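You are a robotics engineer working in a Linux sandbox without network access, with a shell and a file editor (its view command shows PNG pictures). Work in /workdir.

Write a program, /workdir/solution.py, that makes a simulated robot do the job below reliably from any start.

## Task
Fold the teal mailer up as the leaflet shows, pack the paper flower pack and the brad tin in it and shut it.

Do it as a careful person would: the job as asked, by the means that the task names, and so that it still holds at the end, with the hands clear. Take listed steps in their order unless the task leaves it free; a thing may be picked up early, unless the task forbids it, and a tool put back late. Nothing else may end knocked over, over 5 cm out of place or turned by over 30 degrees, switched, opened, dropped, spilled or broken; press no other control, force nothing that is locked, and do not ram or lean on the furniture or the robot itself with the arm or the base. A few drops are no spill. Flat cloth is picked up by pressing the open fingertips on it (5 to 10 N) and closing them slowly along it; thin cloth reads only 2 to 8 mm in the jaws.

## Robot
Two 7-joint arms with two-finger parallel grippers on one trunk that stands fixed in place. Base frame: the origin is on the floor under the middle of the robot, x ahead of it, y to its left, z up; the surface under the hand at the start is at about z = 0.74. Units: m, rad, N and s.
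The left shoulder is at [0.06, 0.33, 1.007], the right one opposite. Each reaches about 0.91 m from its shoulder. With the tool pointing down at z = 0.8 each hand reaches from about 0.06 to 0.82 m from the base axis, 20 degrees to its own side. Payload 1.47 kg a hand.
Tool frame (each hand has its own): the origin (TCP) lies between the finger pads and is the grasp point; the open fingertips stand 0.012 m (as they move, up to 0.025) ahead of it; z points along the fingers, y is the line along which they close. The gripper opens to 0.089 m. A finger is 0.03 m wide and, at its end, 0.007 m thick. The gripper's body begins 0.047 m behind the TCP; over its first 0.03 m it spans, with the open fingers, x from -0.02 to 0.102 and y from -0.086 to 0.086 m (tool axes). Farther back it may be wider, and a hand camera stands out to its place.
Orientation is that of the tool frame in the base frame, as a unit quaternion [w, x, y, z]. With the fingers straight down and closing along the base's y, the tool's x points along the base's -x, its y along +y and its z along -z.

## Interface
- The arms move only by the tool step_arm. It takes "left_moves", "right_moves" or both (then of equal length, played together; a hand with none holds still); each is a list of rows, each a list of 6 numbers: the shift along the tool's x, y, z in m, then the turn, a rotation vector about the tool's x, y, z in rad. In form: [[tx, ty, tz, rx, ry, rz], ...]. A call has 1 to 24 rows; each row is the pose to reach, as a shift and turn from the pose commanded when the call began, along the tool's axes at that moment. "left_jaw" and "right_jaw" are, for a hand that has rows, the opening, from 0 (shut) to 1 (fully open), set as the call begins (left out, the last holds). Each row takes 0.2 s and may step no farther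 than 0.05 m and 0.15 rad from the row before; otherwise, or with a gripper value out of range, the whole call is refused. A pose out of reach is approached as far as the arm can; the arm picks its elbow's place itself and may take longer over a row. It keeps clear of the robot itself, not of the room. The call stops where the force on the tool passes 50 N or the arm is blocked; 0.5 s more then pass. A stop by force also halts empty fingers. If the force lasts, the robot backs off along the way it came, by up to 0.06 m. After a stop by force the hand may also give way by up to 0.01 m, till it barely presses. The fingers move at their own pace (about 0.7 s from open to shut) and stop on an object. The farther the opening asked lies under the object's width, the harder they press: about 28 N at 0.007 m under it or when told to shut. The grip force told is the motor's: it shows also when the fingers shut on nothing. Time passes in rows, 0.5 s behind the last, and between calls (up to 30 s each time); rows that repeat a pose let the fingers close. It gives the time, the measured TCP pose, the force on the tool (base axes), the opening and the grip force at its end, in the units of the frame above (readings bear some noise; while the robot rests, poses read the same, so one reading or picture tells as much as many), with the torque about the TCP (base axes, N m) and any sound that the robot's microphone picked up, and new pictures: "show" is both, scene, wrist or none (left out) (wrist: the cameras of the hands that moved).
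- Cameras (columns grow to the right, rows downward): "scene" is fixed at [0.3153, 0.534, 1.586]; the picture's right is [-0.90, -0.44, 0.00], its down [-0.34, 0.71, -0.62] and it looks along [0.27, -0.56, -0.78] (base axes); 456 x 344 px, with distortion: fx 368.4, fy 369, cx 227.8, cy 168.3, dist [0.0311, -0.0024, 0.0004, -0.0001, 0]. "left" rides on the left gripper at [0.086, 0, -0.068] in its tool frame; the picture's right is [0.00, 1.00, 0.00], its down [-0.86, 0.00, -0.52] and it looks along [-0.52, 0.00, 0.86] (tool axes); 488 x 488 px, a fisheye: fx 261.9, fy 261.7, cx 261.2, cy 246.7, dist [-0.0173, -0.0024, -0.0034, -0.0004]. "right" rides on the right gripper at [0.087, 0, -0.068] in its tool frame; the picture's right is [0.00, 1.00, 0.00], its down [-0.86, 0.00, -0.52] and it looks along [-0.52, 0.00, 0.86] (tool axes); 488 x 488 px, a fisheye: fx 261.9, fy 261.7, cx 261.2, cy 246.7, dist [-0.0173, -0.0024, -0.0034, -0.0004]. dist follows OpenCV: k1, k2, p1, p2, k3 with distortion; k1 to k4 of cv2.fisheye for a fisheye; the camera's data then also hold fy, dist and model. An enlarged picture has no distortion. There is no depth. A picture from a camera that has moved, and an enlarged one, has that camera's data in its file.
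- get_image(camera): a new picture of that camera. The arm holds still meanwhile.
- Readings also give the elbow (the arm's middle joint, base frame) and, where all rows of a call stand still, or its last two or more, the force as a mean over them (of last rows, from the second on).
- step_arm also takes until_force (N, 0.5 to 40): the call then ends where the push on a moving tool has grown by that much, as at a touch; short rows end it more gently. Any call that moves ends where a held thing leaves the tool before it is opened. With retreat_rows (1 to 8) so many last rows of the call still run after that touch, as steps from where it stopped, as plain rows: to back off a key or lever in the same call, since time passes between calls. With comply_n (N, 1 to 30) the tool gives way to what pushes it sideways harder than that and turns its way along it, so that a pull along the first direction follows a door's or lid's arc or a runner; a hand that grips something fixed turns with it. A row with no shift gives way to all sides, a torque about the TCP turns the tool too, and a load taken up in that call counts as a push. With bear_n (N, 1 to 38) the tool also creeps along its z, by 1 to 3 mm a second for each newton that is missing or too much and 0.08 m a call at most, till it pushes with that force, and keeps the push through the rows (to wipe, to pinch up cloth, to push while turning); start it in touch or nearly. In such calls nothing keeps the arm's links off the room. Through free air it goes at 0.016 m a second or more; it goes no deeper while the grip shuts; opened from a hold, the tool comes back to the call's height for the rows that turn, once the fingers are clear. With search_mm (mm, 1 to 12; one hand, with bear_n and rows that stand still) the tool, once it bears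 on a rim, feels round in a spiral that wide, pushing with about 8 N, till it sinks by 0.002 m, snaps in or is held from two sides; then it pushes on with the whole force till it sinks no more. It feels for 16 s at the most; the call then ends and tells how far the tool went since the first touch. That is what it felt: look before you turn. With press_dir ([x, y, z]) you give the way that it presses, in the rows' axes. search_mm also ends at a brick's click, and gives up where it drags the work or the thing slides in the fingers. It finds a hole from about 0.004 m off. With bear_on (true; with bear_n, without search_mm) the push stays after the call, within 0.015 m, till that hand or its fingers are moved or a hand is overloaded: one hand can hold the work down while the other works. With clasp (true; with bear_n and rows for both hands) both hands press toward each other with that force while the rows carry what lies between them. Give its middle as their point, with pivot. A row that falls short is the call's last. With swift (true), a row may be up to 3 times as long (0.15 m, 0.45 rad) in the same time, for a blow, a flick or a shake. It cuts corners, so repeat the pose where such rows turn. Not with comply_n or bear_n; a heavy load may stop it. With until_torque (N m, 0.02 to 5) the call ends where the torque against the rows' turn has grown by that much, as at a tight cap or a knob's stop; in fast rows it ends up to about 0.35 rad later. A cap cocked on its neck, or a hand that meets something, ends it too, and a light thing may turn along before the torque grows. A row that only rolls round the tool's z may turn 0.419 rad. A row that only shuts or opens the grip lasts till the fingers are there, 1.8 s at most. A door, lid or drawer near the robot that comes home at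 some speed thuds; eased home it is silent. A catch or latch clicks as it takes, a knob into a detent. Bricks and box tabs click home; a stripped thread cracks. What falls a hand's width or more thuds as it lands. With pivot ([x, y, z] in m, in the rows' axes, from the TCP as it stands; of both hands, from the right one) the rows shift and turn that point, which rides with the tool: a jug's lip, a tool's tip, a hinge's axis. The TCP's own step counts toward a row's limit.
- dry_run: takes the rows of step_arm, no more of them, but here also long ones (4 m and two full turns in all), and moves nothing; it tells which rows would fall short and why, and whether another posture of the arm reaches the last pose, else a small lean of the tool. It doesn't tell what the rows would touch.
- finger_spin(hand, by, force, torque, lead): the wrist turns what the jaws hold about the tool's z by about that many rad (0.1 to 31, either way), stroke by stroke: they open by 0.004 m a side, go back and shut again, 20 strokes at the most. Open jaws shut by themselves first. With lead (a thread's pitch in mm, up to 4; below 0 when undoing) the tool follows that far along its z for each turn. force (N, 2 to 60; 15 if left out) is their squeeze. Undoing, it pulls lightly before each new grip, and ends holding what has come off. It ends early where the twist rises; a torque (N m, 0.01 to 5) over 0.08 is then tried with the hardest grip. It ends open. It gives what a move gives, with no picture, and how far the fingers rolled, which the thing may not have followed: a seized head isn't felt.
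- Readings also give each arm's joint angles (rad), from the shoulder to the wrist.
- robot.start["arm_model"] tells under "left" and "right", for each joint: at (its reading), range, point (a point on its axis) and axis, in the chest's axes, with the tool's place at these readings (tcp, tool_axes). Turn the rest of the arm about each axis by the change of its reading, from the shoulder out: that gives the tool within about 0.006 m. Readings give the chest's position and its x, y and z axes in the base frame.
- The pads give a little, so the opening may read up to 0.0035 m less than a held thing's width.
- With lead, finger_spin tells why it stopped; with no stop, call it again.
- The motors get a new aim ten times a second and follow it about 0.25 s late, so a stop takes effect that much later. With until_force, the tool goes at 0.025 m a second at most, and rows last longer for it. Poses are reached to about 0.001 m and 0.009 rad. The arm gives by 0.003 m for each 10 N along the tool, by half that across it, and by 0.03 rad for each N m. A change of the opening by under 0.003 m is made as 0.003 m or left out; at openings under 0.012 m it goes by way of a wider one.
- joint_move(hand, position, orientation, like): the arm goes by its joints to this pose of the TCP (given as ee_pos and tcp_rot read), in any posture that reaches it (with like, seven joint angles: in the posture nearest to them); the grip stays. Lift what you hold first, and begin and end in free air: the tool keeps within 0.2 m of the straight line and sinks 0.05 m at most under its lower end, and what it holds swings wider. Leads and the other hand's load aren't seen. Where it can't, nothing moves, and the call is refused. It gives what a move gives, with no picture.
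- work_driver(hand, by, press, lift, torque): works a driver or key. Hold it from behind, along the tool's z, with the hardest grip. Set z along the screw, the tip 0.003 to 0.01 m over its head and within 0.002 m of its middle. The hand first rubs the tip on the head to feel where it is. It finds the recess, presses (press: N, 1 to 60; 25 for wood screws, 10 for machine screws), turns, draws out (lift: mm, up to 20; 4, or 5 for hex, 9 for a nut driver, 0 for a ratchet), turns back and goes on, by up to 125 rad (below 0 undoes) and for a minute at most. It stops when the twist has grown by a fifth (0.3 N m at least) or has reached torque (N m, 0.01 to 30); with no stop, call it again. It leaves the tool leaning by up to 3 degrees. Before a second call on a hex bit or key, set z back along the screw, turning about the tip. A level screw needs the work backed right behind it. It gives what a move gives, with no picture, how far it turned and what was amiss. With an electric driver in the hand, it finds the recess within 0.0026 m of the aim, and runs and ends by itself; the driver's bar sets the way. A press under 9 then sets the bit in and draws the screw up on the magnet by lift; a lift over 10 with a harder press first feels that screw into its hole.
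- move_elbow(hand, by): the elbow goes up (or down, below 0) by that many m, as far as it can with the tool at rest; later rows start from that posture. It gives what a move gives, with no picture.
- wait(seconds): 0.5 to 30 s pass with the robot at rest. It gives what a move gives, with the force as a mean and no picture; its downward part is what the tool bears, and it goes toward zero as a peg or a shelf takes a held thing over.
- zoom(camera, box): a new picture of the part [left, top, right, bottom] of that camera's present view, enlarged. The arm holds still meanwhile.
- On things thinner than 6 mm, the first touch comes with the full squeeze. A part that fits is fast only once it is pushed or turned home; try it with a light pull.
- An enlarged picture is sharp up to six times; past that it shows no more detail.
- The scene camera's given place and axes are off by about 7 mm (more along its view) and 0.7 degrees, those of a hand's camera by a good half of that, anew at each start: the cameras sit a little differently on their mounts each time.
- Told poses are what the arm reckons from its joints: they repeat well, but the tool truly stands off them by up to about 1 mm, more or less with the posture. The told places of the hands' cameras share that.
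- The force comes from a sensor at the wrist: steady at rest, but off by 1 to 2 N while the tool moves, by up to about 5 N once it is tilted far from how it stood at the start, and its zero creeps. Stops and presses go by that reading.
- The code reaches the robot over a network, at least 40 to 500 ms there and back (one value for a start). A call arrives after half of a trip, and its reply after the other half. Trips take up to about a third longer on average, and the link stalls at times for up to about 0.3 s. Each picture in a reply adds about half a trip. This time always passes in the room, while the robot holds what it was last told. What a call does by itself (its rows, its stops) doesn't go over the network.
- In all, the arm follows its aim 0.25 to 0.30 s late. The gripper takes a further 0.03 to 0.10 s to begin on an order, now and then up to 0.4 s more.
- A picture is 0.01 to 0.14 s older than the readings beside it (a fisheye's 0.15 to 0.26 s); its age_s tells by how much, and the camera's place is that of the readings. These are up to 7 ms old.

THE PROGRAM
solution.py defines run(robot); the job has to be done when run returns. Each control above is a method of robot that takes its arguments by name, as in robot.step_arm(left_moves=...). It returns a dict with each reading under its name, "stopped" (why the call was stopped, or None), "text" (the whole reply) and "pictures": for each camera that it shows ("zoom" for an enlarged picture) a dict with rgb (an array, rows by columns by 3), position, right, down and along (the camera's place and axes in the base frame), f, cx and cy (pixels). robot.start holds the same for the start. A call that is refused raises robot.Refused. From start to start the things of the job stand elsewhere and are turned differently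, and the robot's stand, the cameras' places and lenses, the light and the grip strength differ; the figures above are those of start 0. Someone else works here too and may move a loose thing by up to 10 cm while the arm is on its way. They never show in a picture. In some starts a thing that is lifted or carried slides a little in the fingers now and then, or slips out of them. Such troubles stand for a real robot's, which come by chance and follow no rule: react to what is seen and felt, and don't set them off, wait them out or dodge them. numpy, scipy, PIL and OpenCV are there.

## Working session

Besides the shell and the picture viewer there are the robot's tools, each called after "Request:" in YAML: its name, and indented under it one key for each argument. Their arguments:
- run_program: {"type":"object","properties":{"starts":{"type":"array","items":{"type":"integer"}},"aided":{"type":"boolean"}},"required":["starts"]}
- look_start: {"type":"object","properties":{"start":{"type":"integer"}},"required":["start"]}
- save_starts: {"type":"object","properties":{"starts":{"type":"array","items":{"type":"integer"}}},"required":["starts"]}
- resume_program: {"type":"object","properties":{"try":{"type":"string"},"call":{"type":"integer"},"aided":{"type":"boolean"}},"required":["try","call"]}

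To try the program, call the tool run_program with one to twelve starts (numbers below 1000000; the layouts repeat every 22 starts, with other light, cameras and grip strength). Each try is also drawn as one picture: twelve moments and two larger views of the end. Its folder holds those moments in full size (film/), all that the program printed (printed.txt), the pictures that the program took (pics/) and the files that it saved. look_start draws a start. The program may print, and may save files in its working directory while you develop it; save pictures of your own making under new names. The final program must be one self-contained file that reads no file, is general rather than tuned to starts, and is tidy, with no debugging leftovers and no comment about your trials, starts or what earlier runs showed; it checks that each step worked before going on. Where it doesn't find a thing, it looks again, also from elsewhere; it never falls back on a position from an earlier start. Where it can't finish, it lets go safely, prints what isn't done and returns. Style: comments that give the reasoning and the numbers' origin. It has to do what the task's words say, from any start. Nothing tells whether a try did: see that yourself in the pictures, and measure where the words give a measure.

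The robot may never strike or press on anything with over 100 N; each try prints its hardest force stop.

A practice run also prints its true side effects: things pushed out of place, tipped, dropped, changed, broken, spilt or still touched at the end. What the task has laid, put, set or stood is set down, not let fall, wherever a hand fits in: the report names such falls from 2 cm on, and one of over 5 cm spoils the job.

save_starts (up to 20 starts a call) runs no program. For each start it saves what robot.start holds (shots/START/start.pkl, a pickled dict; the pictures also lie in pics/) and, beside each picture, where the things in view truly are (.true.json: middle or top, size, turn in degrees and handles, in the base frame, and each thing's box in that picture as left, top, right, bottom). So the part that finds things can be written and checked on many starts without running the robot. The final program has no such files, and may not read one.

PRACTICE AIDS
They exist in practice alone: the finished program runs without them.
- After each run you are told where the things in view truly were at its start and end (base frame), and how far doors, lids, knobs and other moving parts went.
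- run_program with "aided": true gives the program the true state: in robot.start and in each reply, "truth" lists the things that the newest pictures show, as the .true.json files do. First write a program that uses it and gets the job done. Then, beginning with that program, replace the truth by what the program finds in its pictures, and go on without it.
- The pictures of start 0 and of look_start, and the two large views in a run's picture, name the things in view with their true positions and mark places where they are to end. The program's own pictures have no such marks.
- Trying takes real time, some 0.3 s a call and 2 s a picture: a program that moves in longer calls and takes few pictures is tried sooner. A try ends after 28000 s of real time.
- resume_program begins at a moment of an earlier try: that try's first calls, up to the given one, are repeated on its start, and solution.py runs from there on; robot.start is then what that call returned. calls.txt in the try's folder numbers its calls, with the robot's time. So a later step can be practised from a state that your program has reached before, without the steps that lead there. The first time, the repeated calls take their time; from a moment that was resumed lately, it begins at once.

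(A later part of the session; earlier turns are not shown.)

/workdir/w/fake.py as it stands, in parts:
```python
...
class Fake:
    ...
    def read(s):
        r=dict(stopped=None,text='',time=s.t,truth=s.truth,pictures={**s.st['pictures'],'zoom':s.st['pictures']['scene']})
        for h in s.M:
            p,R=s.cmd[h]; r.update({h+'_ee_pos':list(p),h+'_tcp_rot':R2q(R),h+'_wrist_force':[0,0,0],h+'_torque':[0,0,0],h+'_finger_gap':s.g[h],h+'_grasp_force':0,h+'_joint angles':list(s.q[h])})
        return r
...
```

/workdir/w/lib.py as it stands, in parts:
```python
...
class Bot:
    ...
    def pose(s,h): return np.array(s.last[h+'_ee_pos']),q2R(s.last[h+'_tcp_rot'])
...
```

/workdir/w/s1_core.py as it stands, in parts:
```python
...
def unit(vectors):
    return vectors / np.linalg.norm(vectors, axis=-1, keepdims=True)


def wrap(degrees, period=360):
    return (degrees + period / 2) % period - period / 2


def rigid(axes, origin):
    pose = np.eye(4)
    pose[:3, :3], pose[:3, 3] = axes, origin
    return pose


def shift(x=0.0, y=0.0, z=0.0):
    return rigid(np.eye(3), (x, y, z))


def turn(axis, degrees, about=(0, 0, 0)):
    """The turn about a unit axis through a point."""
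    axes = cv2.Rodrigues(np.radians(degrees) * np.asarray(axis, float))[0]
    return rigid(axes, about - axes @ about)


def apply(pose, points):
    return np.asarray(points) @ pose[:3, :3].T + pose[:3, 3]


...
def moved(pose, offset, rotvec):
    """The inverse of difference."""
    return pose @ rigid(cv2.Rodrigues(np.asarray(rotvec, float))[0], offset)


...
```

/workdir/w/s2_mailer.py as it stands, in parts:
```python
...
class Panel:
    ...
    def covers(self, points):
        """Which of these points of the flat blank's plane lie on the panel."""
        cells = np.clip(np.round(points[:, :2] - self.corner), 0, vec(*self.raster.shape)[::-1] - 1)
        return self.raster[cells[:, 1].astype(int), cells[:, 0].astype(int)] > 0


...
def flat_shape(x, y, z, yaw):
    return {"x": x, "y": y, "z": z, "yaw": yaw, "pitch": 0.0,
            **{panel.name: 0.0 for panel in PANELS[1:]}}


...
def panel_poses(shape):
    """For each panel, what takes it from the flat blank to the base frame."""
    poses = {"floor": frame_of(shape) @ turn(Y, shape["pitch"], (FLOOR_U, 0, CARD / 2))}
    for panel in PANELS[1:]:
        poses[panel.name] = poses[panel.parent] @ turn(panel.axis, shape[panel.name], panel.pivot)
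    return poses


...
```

```bash
cd /workdir; cat > w/s4_poses.py <<'E'


# ---------------------------------------------------------------------------------------------
# Tool poses, in the mailer's frame unless said otherwise
#
# Shut fingers are stiff and make a tip of 30 x 13.  Open ones yield at about 3 N on their backs,
# so anything firmer than that is done with shut fingers or between the pads.
# ---------------------------------------------------------------------------------------------

TIP = 25                    # shut fingertips ahead of the TCP
FINGER_WIDTH, FINGER_THICKNESS = 30, 6.5


def tip_offset(gap):
    """The fingers swing on 55 mm links, so their tips draw back as they open."""
    return vec(0, 0, np.sqrt(55 ** 2 - (gap / 2 - 8.5) ** 2) - 54.4)


def facing(back, camera):
    """Tool axes with the hand toward `back` of the tips and its camera on the side `camera`."""
    z = -unit(vec(*back))
    x = unit(camera - z * (z @ camera))
    return np.c_[x, np.cross(z, x), z]


def tilted(hand, outward, camera, toward_robot=0):
    """Tool axes that lean to the hand's own side, that lean swung round toward the robot."""
    return facing((-sin(outward) * sin(toward_robot), SIDE[hand] * sin(outward) * cos(toward_robot),
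                   cos(outward)), camera)


def tool(point, axes, offset=(0, 0, 0)):
    """The pose that puts the tip, or the place `offset` from it in tool axes, on a point."""
    return rigid(axes, point - axes @ (TIP * Z + offset))


def backed(pose, distance):
    return pose @ shift(z=-distance)


def survey_pose(hand, x, y):
    """Base frame: as the hand starts, but tilted so that its camera sees the table's edge too."""
    return rigid(facing((sin(15), 0, cos(15)), -X), (x, SIDE[hand] * y, 1050))


def viewpoint(hand, x=510, y=200, z=930):
    """Base frame: sees the mailer from the side, where every wall's lean shows."""
    return tool(vec(x, SIDE[hand] * y, z), tilted(hand, 62, Z))


def corner_pose(hand, end, clearance, z):
    """Shut tip in the corner between a side strip and the back (end 1) or front (-1) ear."""
    return tool(vec(end * (STRIP_U + FINGER_WIDTH / 2 + clearance),
                    SIDE[hand] * (EAR_V + FINGER_THICKNESS + clearance), z), facing(Z, X))


def wall_grip(hand, fold, slant, v, camera, pitch=0, height=35):
    """Pinch on the front wall, `height` from its hinge.  The hand stands in the wall's plane,
    `slant` to the side; `pitch` raises the floor about the back hinge."""
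    along = vec(-cos(pitch + fold), 0, sin(pitch + fold))
    outward = SIDE[hand] * Y
    hinge = vec(FLOOR_U - 2 * FLOOR_U * cos(pitch), 0, CARD / 2 + 2 * FLOOR_U * sin(pitch))
    return tool(hinge + v * outward + height * along,
                facing(cos(slant) * along + sin(slant) * outward,
                       camera * (sin(slant) * along - cos(slant) * outward)))


# In line with the wall, to get a finger under it; from the side, to swing the floor over the
# lid; from above, to hold the mailer with room for the other hand.
FORK = {"slant": 0, "v": 55, "camera": 1}
SWING = {"slant": 65, "v": 65, "camera": 1}
VISE = {"slant": 20, "v": 45, "camera": -1}


def ear_pose(hand, u, v, z=30, toward_robot=0):
    """The shut tip's upper corner, low enough to pass under the leaning back wall."""
    return tool(vec(u, SIDE[hand] * v, z), tilted(hand, 55, Z, toward_robot), (13, 0, -3))


def ear_push(hand, end, fold):
    """The tip behind the back (end 1) or front (-1) ear, 38 from its hinge.  The back wall
    gives way outward by up to 19 late in the fold; the tip follows it, clear of the wing."""
    hinge_u, swing = FLOOR_U, 0
    if end > 0:
        hinge_u += 1.5 + 19 * np.clip((fold - 100) / 80, 0, 1)
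        swing = 25 * np.clip((fold - 70) / 70, 0, 1)
    return ear_pose(hand, end * (hinge_u - 38 * sin(fold) + 6 * cos(fold)),
                    WALL_V + 38 * cos(fold) + 6 * sin(fold), toward_robot=swing)


def wedge_pose(hand, lean, radius=58.3, rock=0):
    """The shut tip's rear corner on the back ear's chamfer, the back wall leaning out by `lean`.
    The chamfer lies about 59 from the wall's hinge, 56 degrees above the floor, and nearly square
    to that radius: so the tip presses on it and rolls the wall upright by friction."""
    tilt = 10.5 - lean + rock
    point = vec(FLOOR_U - radius * cos(55.8 + lean), SIDE[hand] * 82,
                CARD / 2 + radius * sin(55.8 + lean))
    return tool(point, facing((-sin(tilt), SIDE[hand] * sin(8), cos(tilt)), -X), (-16, 0, 0.6))


def side_grip(hand, z=14):
    """Pinch on both ears of a side at once, or on its finished wall; it leans off the lid."""
    return tool(vec(0, SIDE[hand] * WALL_V, z), facing((-sin(11), 0, cos(11)), -X))


ROLL_GAP = 36               # the jaws' opening while they roll a side strip over the ears


def roll_pose(hand, v, z, tilt, gap, pad):
    """Tip of the inner (pad 1) or outer (-1) pad, or of both (0), at a place in the side's cross
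    section.  At u = -16 the hand clears the wing."""
    v, z = vec(v, z) + pad * gap / 2 * vec(cos(tilt), -sin(tilt))
    return tool(vec(-16, SIDE[hand] * v, z), tilted(hand, tilt, -X), tip_offset(gap))


def strip_push(hand, outer, inner, reach, tilt, lift=0):
    """The inner finger's back under the inner wall, `reach` from its hinge.  `outer` is the outer
    wall's slope, `inner` the fold from there on and `lift` the slope of the floor."""
    def toward(angle):
        return vec(cos(angle), sin(angle))

    point = (vec(-FLOOR_V, CARD / 2) + 2 * FLOOR_V * toward(lift) + WALL * toward(outer)
             + TOP * toward(outer + inner / 2) + reach * toward(outer + inner)
             + 5 * toward(outer + inner - 90) + 3.5 * toward(-tilt))
    return roll_pose(hand, *point, tilt, ROLL_GAP, 1)


def thing_grip(x, y, z, heading, camera, width):
    """Grip across a flat thing that stands at height z, with the camera away from the robot (1)
    or toward it (-1).  The lean keeps the hand off the lid; the tips stay 4 off the ground."""
    along = vec(cos(heading), sin(heading), 0)
    return tool(vec(x, y, z + 7), facing(cos(10) * Z - sin(10) * along, camera * along),
                tip_offset(width))


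class Lid:
    """Poses on the lid; its `lean` counts from upright (0) to shut (90)."""

    def __init__(self, shape):
        wall = shape["back wall"]
        self.hinge = vec(FLOOR_U + WALL * cos(wall), 0, CARD / 2 + WALL * sin(wall))
        self.lean = wall + shape["lid"] - 90

    @staticmethod
    def axes(lean):
        """Along the lid, and out of its inner face."""
        return vec(-sin(lean), 0, cos(lean)), vec(-cos(lean), 0, -sin(lean))

    def wing_grip(self, hand, fold, lean):
        """Near the wing's root, so that the fingers stay above the side wall as the wing enters."""
        along, inward = self.axes(lean)
        outward = SIDE[hand] * Y
        wing = cos(fold) * outward + sin(fold) * inward
        return tool(self.hinge + 70 * along + LID_V * outward + 22 * wing,
                    facing(cos(25) * along + sin(25) * wing, sin(25) * along - cos(25) * wing))

    def flap_grip(self, hand, fold):
        along, inward = self.axes(self.lean)
        outward = SIDE[hand] * Y
        flap = cos(fold) * along + sin(fold) * inward
        return tool(self.hinge + LID * along + 50 * outward + 28 * flap,
                    facing(cos(65) * flap + sin(65) * outward, cos(65) * outward - sin(65) * flap))

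    def press(self, hand, lean, lever=48):
        """The upright shut tip on the lid, which its edge on the robot's side meets first."""
        along, inward = self.axes(lean)
        axes = facing(Z, SIDE[hand] * Y)
        edge = -np.sign(axes[0, 1]) * 5 * np.clip((90 - lean) / 15, 0, 1)
        return tool(self.hinge + lever * along - CARD / 2 * inward + 5 * SIDE[hand] * Y,
                    axes, (0, edge, 0))

    def flap_push(self, hand, lean, fold, reach=42, clearance=0):
        """The shut tip on the flap's outer face, leaning away from the hand on the lid."""
        along, inward = self.axes(lean)
        flap = cos(fold) * along + sin(fold) * inward
        outside = sin(fold) * along - cos(fold) * inward
        point = (self.hinge + LID * along + reach * flap + (CARD / 2 + 5 + clearance) * outside
                 + 10 * SIDE[hand] * Y)
        return tool(point, facing((-sin(40), 0, cos(40)), -SIDE[hand] * Y), (0, 0, -4))
E
cat > w/s3_vision.py <<'E'


# ---------------------------------------------------------------------------------------------
# Vision
# ---------------------------------------------------------------------------------------------

TEAL = 0.15                 # (G - R) / (G + R): over 0.3 on the card, under 0.05 on all near it
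OWN_HAND_ROW = 390          # below this row a wrist camera sees only its own hand


class View:
    """A wrist camera's picture.  `mount` (shift, rotation vector) corrects its told pose."""

    def __init__(self, hand, picture, mount):
        self.hand = hand
        self.told = rigid(np.c_[picture["right"], picture["down"], picture["along"]],
                          1000 * np.array(picture["position"]))
        self.focal = vec(picture["f"], picture["fy"])
        self.centre = vec(picture["cx"], picture["cy"])
        self.dist = np.array(picture["dist"])
        self.rgb = np.float32(picture["rgb"])
        smooth = cv2.GaussianBlur(self.rgb, (0, 0), 0.7)
        self.green = smooth[..., 1] - smooth[..., 0]
        self.teal = self.green / (smooth[..., 1] + smooth[..., 0] + 20)
        self.remount(mount)

    def remount(self, mount):
        self.pose = moved(self.told, mount[:3], np.radians(mount[3:]))
        self.eye = self.pose[:3, 3]

    def project(self, points):
        """OpenCV's fisheye model."""
        local = (points - self.eye) @ self.pose[:3, :3]
        radius = np.hypot(local[..., 0], local[..., 1]) + 1e-9
        angle = np.minimum(np.arctan2(radius, local[..., 2]), 1.5)
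        bent = angle * np.polyval(np.r_[self.dist[::-1], 1], angle ** 2)
        return local[..., :2] * (bent / radius)[..., None] * self.focal + self.centre

    def shows(self, pixels):
        """Inside the picture and the lens's circle (1.05 rad), and above the hand."""
        return ((pixels > 3).all(-1) & (pixels[..., 0] < self.rgb.shape[1] - 4)
                & (pixels[..., 1] < OWN_HAND_ROW)
                & (np.linalg.norm((pixels - self.centre) / self.focal, axis=-1) < 1.05))

    @staticmethod
    def sample(image, pixels):
        pixels = np.float32(pixels)
        return cv2.remap(image, pixels[..., 0], pixels[..., 1], cv2.INTER_LINEAR)

    def plan(self, image, xs, ys, z):
        """An image laid onto a level grid (rows are x, columns y), and which cells it shows."""
        grid = np.stack(np.meshgrid(xs, ys, [z], indexing="ij"), -1)[:, :, 0]
        pixels = self.project(grid)
        return self.sample(image, pixels), self.shows(pixels)


def find_blank(views, z):
    """The flat blank's rough place, by matching its outline to a plan of what is teal."""
    cell, half = 4, 72
    xs, ys = np.arange(0, 1100, cell), np.arange(-700, 700, cell)
    evidence = np.zeros((len(xs), len(ys)), np.float32)
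    for view in views:
        teal, shown = view.plan(view.teal, xs, ys, z)
        evidence += np.where(teal > TEAL, 1, -1) * shown / np.float32(len(views))
    best = (-1, None)
    for yaw in range(-180, 180, 4):
        blank = np.zeros((2 * half + 1, 2 * half + 1), np.uint8)
        for panel in PANELS:
            corners = apply(turn(Z, yaw), panel.border)[:, 1::-1] / cell + half
            cv2.fillPoly(blank, [np.int32(np.round(corners))], 1)
        scores = cv2.matchTemplate(evidence, np.float32(blank), cv2.TM_CCORR) / blank.sum()
        row, column = np.unravel_index(scores.argmax(), scores.shape)
        if scores[row, column] > best[0]:
            best = (scores[row, column], flat_shape(xs[row + half], ys[column + half], z, yaw))
    return best[1] if best[0] > 0.4 else None


def find_table_edge(views, shape):
    """The x of the table's near edge, which runs along y: the strongest line in front of the
    blank's middle.  The median along the line disregards what overhangs it."""
    xs, ys = np.arange(270, shape["x"], 1.0), np.arange(-260, 260, 4.0)
    steps = []
    for view in views:
        rgb, shown = view.plan(view.rgb, xs, ys, shape["z"])
        change = np.linalg.norm(np.log(rgb[6:] + 10) - np.log(rgb[:-6] + 10), axis=2)
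        steps.append(change * (shown[6:] & shown[:-6]))
    strength = cv2.GaussianBlur(np.median(np.mean(steps, 0), axis=1), (1, 7), 0).ravel()
    return xs[strength.argmax() + 3] if strength.max() > 0.05 else None


def cover(view, shape):
    """Which pixels, at half size, the mailer would cover."""
    mask = np.zeros((view.teal.shape[0] // 2, view.teal.shape[1] // 2), np.uint8)
    poses = panel_poses(shape)
    borders = [apply(poses[panel.name], panel.border) for panel in PANELS]
    pixels = np.int32(view.project(np.vstack(borders)) * 8 - 4)
    for polygon in np.split(pixels, np.cumsum([len(border) for border in borders])[:-1]):
        cv2.fillPoly(mask, [polygon], 1, shift=4)
    return mask > 0


def rough_fit(views, shape, joints):
    """Try the place and each of these joints over its range, one at a time, for the shape that
    covers most teal and least else.  What the outline doesn't show stays as expected."""
    evidence = []
    for view in views:
        teal = cv2.resize(view.teal, None, fx=0.5, fy=0.5, interpolation=cv2.INTER_AREA)
        pixels = 2.0 * np.indices(teal.shape)[::-1].transpose(1, 2, 0)
        evidence.append(np.where(teal > TEAL, 1, -1) * view.shows(pixels))
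    expected, shape = shape, dict(shape)

    def score(trial):
        surprise = sum(abs(trial[name] - expected[name]) for name in joints)
        return sum(e[cover(view, trial)].sum() for view, e in zip(views, evidence)) - surprise

    for reach, spacing in ((120, 12), (36, 6), (12, 3), (4, 2)):
        for name in PLACE + tuple(joints):
            offsets = np.arange(-reach, reach + 1, spacing) * (0.4 if name == "yaw" else 1)
            values = [value for value in shape[name] + offsets
                      if name in PLACE or -15 <= value <= 150]
            shape[name] = max(values, key=lambda value: score({**shape, name: value}))
    return shape


def outline_points(shape):
    poses = panel_poses(shape)
    return np.vstack([apply(poses[panel.name], panel.points) for panel in PANELS])


def depth_of_card(poses, eye, points):
    """Along the rays through these points: the nearest card, as a share of the way there."""
    nearest = np.full(len(points), np.inf)
    for panel in PANELS:
        back = np.linalg.inv(poses[panel.name])
        start, rays = apply(back, eye), (points - eye) @ back[:3, :3].T
        share = (CARD / 2 - start[2]) / np.where(np.abs(rays[:, 2]) < 1e-6, 1e-6, rays[:, 2])
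        hit = (share > 0) & panel.covers(start + share[:, None] * rays)
        nearest = np.where(hit, np.minimum(nearest, share), nearest)
    return nearest


def match_edges(view, shape, reach):
    """Look for the model's edges within `reach` pixels.  Against the room an edge is a step from
    teal to not teal; against more card a cut edge shows as a brown line.  Returns the outline
    points that were found, their normals in the picture and their places along these normals,
    and how many points ought to show."""
    poses = panel_poses(shape)
    points = outline_points(shape)
    tangents = np.vstack([panel.tangents @ poses[panel.name][:3, :3].T for panel in PANELS])
    faces = np.vstack([np.tile(poses[panel.name][:3, 2], (len(panel.cut), 1)) for panel in PANELS])
    cut = np.concatenate([panel.cut for panel in PANELS])
    outward = np.cross(tangents, faces)
    rays = unit(points - view.eye)
    across = unit(np.cross(tangents, rays))
    across *= np.where((across * outward).sum(1) < 0, -1, 1)[:, None]

    pixels = view.project(points)
    along = unit(view.project(points + tangents) - pixels)
    normals = along[:, ::-1] * (1, -1)
    scale = ((view.project(points + across) - pixels) * normals).sum(1)
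    normals *= np.sign(scale)[:, None]
    # The teal face nearest the camera ends off the card's middle plane, and folds bulge out.
    near_face = -np.sign((faces * rays).sum(1)) * (faces * across).sum(1)
    step_offset = np.abs(scale) * CARD / 2 * np.where(cut, near_face, np.abs(near_face))

    clear = (view.shows(pixels) & (np.abs((tangents * rays).sum(1)) < 0.9)
             & (depth_of_card(poses, view.eye, points + outward) > 0.98))
    free = np.all([np.isinf(depth_of_card(poses, view.eye, points + k * across))
                   for k in (2.5, 5)], 0)
    backed_by_card = np.isfinite(depth_of_card(poses, view.eye, points - 4 * across))
    step = clear & free & backed_by_card
    line = clear & ~free & backed_by_card & cut & ((outward * rays).sum(1) < -0.45)

    offsets = np.arange(-reach - 3, reach + 3.1, 0.5)
    probes = pixels[:, None] + offsets[:, None] * normals[:, None]
    green, teal = view.sample(view.green, probes), view.sample(view.teal, probes) > TEAL

    def at(profile, pixel):
        first = int(2 * pixel) + 6
        return profile[:, first:first + 4 * reach + 1]

    drop = (at(green, -1) - at(green, 1)) * (at(teal, -2.5) & ~at(teal, 2.5))
    dip = (np.minimum(at(green, -2.5), at(green, 2.5)) - at(green, 0)) * (at(teal, -3) & at(teal, 3))
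    response = np.where(step[:, None], drop, dip * (dip > 0.6 * at(green, 0)))
    best = (response * np.exp(-(at(offsets[None], 0) / reach) ** 2)).argmax(1)
    index = np.arange(len(points))
    window = np.abs(np.arange(response.shape[1]) - best[:, None]) <= 3
    peak = (response * window).max(1)
    weights = np.maximum(response - peak[:, None] / 2, 0) * window
    found = (step | line) & (peak > 8)
    where = (weights * at(offsets[None], 0)).sum(1) / (weights.sum(1) + 1e-9)
    places = (pixels * normals).sum(1) + where - step * step_offset
    return index[found], normals[found], places[found], step


def fine_fit(views, shape, joints, mounts=None):
    """Gauss-Newton fit of the place and these joints to the edges in the pictures; with `mounts`
    also of the cameras' mounts, which are changed in place.  Returns the shape and the share of
    its outline that the pictures bear out."""
    names = PLACE + tuple(joints)
    hands = sorted(mounts or ())
    # How far each unknown may be off; the mounts' figures are the ones the task gives.
    spread = np.r_[[10.0] * len(names), [3, 3, 3, 0.4, 0.4, 0.4] * len(hands)]
    prior = np.r_[[shape[name] for name in names], np.zeros(6 * len(hands))]
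    values = np.concatenate([prior[:len(names)]] + [mounts[hand] for hand in hands])

    def adopt(values):
        for k, hand in enumerate(hands):
            mounts[hand] = values[len(names) + 6 * k:][:6]
        for view in views if hands else ():
            view.remount(mounts[view.hand])
        return {**shape, **dict(zip(names, values))}

    def misfit(values, matches):
        points = outline_points(adopt(values))
        return np.concatenate([(view.project(points[index]) * normals).sum(1) - places
                               for view, (index, normals, places, _) in zip(views, matches)])

    for reach in (10, 8, 6, 4, 3, 3):
        matches = [match_edges(view, adopt(values), reach) for view in views]
        errors = misfit(values, matches)
        slopes = np.array([(misfit(values + 0.01 * nudge, matches) - errors) / 0.01
                           for nudge in np.eye(len(values))]).T
        change = np.zeros(len(values))
        for tolerance in (0.5 * reach, 0.3 * reach, 0.2 * reach):
            weights = 1 / (1 + ((errors + slopes @ change) / tolerance) ** 2) ** 2
            change = -np.linalg.solve(slopes.T * weights @ slopes + np.diag(spread ** -2),
                                      slopes.T * weights @ errors + (values - prior) / spread ** 2)
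        values = values + change
    on_outline = np.concatenate([step[index] for index, _, _, step in matches])
    confirmed = (on_outline & (np.abs(misfit(values, matches)) < 1.5)).sum()
    return adopt(values), confirmed / max(1, sum(match[3].sum() for match in matches))
E
cat > w/t_flat.py <<'E'
import sys,pickle,json,glob,time
exec(''.join(open(f'/workdir/w/{f}.py').read() for f in ('s1_core','s2_mailer','s3_vision')))
np.set_printoptions(precision=1,suppress=True,linewidth=200)
for n in range(22):
    d=pickle.load(open(f'shots/{n}/start.pkl','rb')); T={}
    for f in glob.glob(f'shots/{n}/pics/*.true.json'):
        j=json.load(open(f)); j=j['things'] if isinstance(j,dict) else j
        for t in j: T[t['name']]=t
    m=T['teal mailer']; mounts={h:np.zeros(6) for h in HANDS}
    V=[View(h,d['pictures'][h],mounts[h]) for h in HANDS]
    t0=time.time(); s=find_blank(V,740)
    if s is None: print(n,'none'); continue
    t1=time.time(); f,q=fine_fit(V,s,(),mounts)
    e=lambda s:vec(s['x']-1000*m['centre'][0],s['y']-1000*m['centre'][1],wrap(s['yaw']-m['yaw']-90))
    print(n,e(s),e(f),round(q,2),find_table_edge(V,f),mounts['left'],round(t1-t0,1),round(time.time()-t1,1))
E
python3 w/t_flat.py
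```

```text
0 [-2. -2. -2.] [-4.6 -4.8 -0.3] 0.92 379.0 [-0.2  1.2 -2.3 -0.1 -0.1 -0. ] 0.1 0.1
1 [-2.  0.  0.] [3.6 2.8 0.5] 0.96 None [ 1.3  1.  -1.1  0.1  0.2 -0.3] 0.1 0.1
2 [ 0. 15. -3.] [-0.6 -2.2 -0.5] 0.74 383.0 [ 4.7  3.5 -8.4 -0.1 -0.2  0.1] 0.1 0.1
3 [ 0.  0. -1.] [-2.6 -5.2 -0.1] 0.88 431.0 [ 3.8  1.4 -4.8 -0.2  0.1  0.2] 0.1 0.1
4 [ 3. -2. -2.] [ 2.8 -2.  -0. ] 0.86 436.0 [ 0.4  4.1 -1.2  0.6 -0.  -0.3] 0.1 0.1
5 [-9.  3.  0.] [-5.4 -1.4 -0.4] 0.88 328.0 [ 0.5  3.7 -3.4 -0.3 -0.1 -0.5] 0.1 0.1
6 [-1. 11. -2.] [-0.5 -0.5  0.1] 0.82 433.0 [ 2.7  0.6 -1.5 -0.  -0.3 -0.2] 0.1 0.1
7 [-3. -2.  0.] [ 0.9 -1.7  0.7] 0.91 385.0 [ 0.8  3.4 -1.5 -0.3 -0.1 -0.3] 0.1 0.1
8 [-2. -4.  0.] [ 3.5  0.1 -0.2] 0.91 337.0 [ 2.5  3.3  2.3 -0.2  0.2 -0.3] 0.1 0.1
9 [-2.  3. -1.] [ 4.5 -3.2 -0.2] 0.87 438.0 [  3.2   3.1 -11.5   0.   -0.3  -0.4] 0.1 0.1
10 [ 3. -1. -1.] [ 1.1 -1.3 -0. ] 0.96 334.0 [ 1.7 -1.2  0.4 -0.1 -0.3  0.1] 0.1 0.1
11 [ 5. -1.  0.] [ 5.8 -1.5 -0.7] 0.93 339.0 [ 1.3  2.6 -6.5 -0.3 -0.5  0. ] 0.1 0.1
12 [-11.  -1.   0.] [ 2.2 -0.5  0.3] 0.95 None [-0.3  1.1 -2.8 -0.3 -0.2 -0.4] 0.1 0.1
13 [ 4.  7. -2.] [ 2.  -1.2 -0.1] 0.88 386.0 [ 1.9  2.8 -5.1  0.1  0.   0.1] 0.1 0.1
14 [ 1.  2. -2.] [-0.1  0.7 -0.7] 0.87 434.0 [ 1.6  1.5  0.7  0.1  0.  -0.2] 0.1 0.1
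15 [-5. -5. -1.] [2.9 0.9 0.2] 0.88 437.0 [ 3.4  5.  -0.8 -0.2  0.6 -0.1] 0.1 0.1
16 [-2. -1. -1.] [3.8 3.8 0.3] 0.97 436.0 [ 0.7 -0.5  0.9  0.1  0.2 -0. ] 0.1 0.1
17 [-1.  1. -2.] [ 3.8 -1.8 -0.3] 0.87 388.0 [ 2.7  2.5 -4.1 -0.1 -0.4 -0.3] 0.1 0.1
18 [ 3.  0. -1.] [ 0.4 -3.  -0. ] 0.9 384.0 [ 0.7  1.2 -2.3 -0.   0.3  0.1] 0.1 0.1
19 [-5. -5. -2.] [ 0.7 -6.9 -0.2] 0.86 433.0 [ 0.   1.6 -3.5  0.1 -0.1 -0.2] 0.1 0.1
20 [ 4.  3. -3.] [ 5.3 -2.1 -0.5] 0.92 339.0 [ 0.4  3.4 -6.9 -0.2 -0.5  0. ] 0.1 0.1
21 [ 1.  3. -1.] [ 5.1  0.1 -0.1] 0.92 341.0 [  1.1   1.3 -12.   -0.1  -0.3   0.1] 0.1 0.1
```

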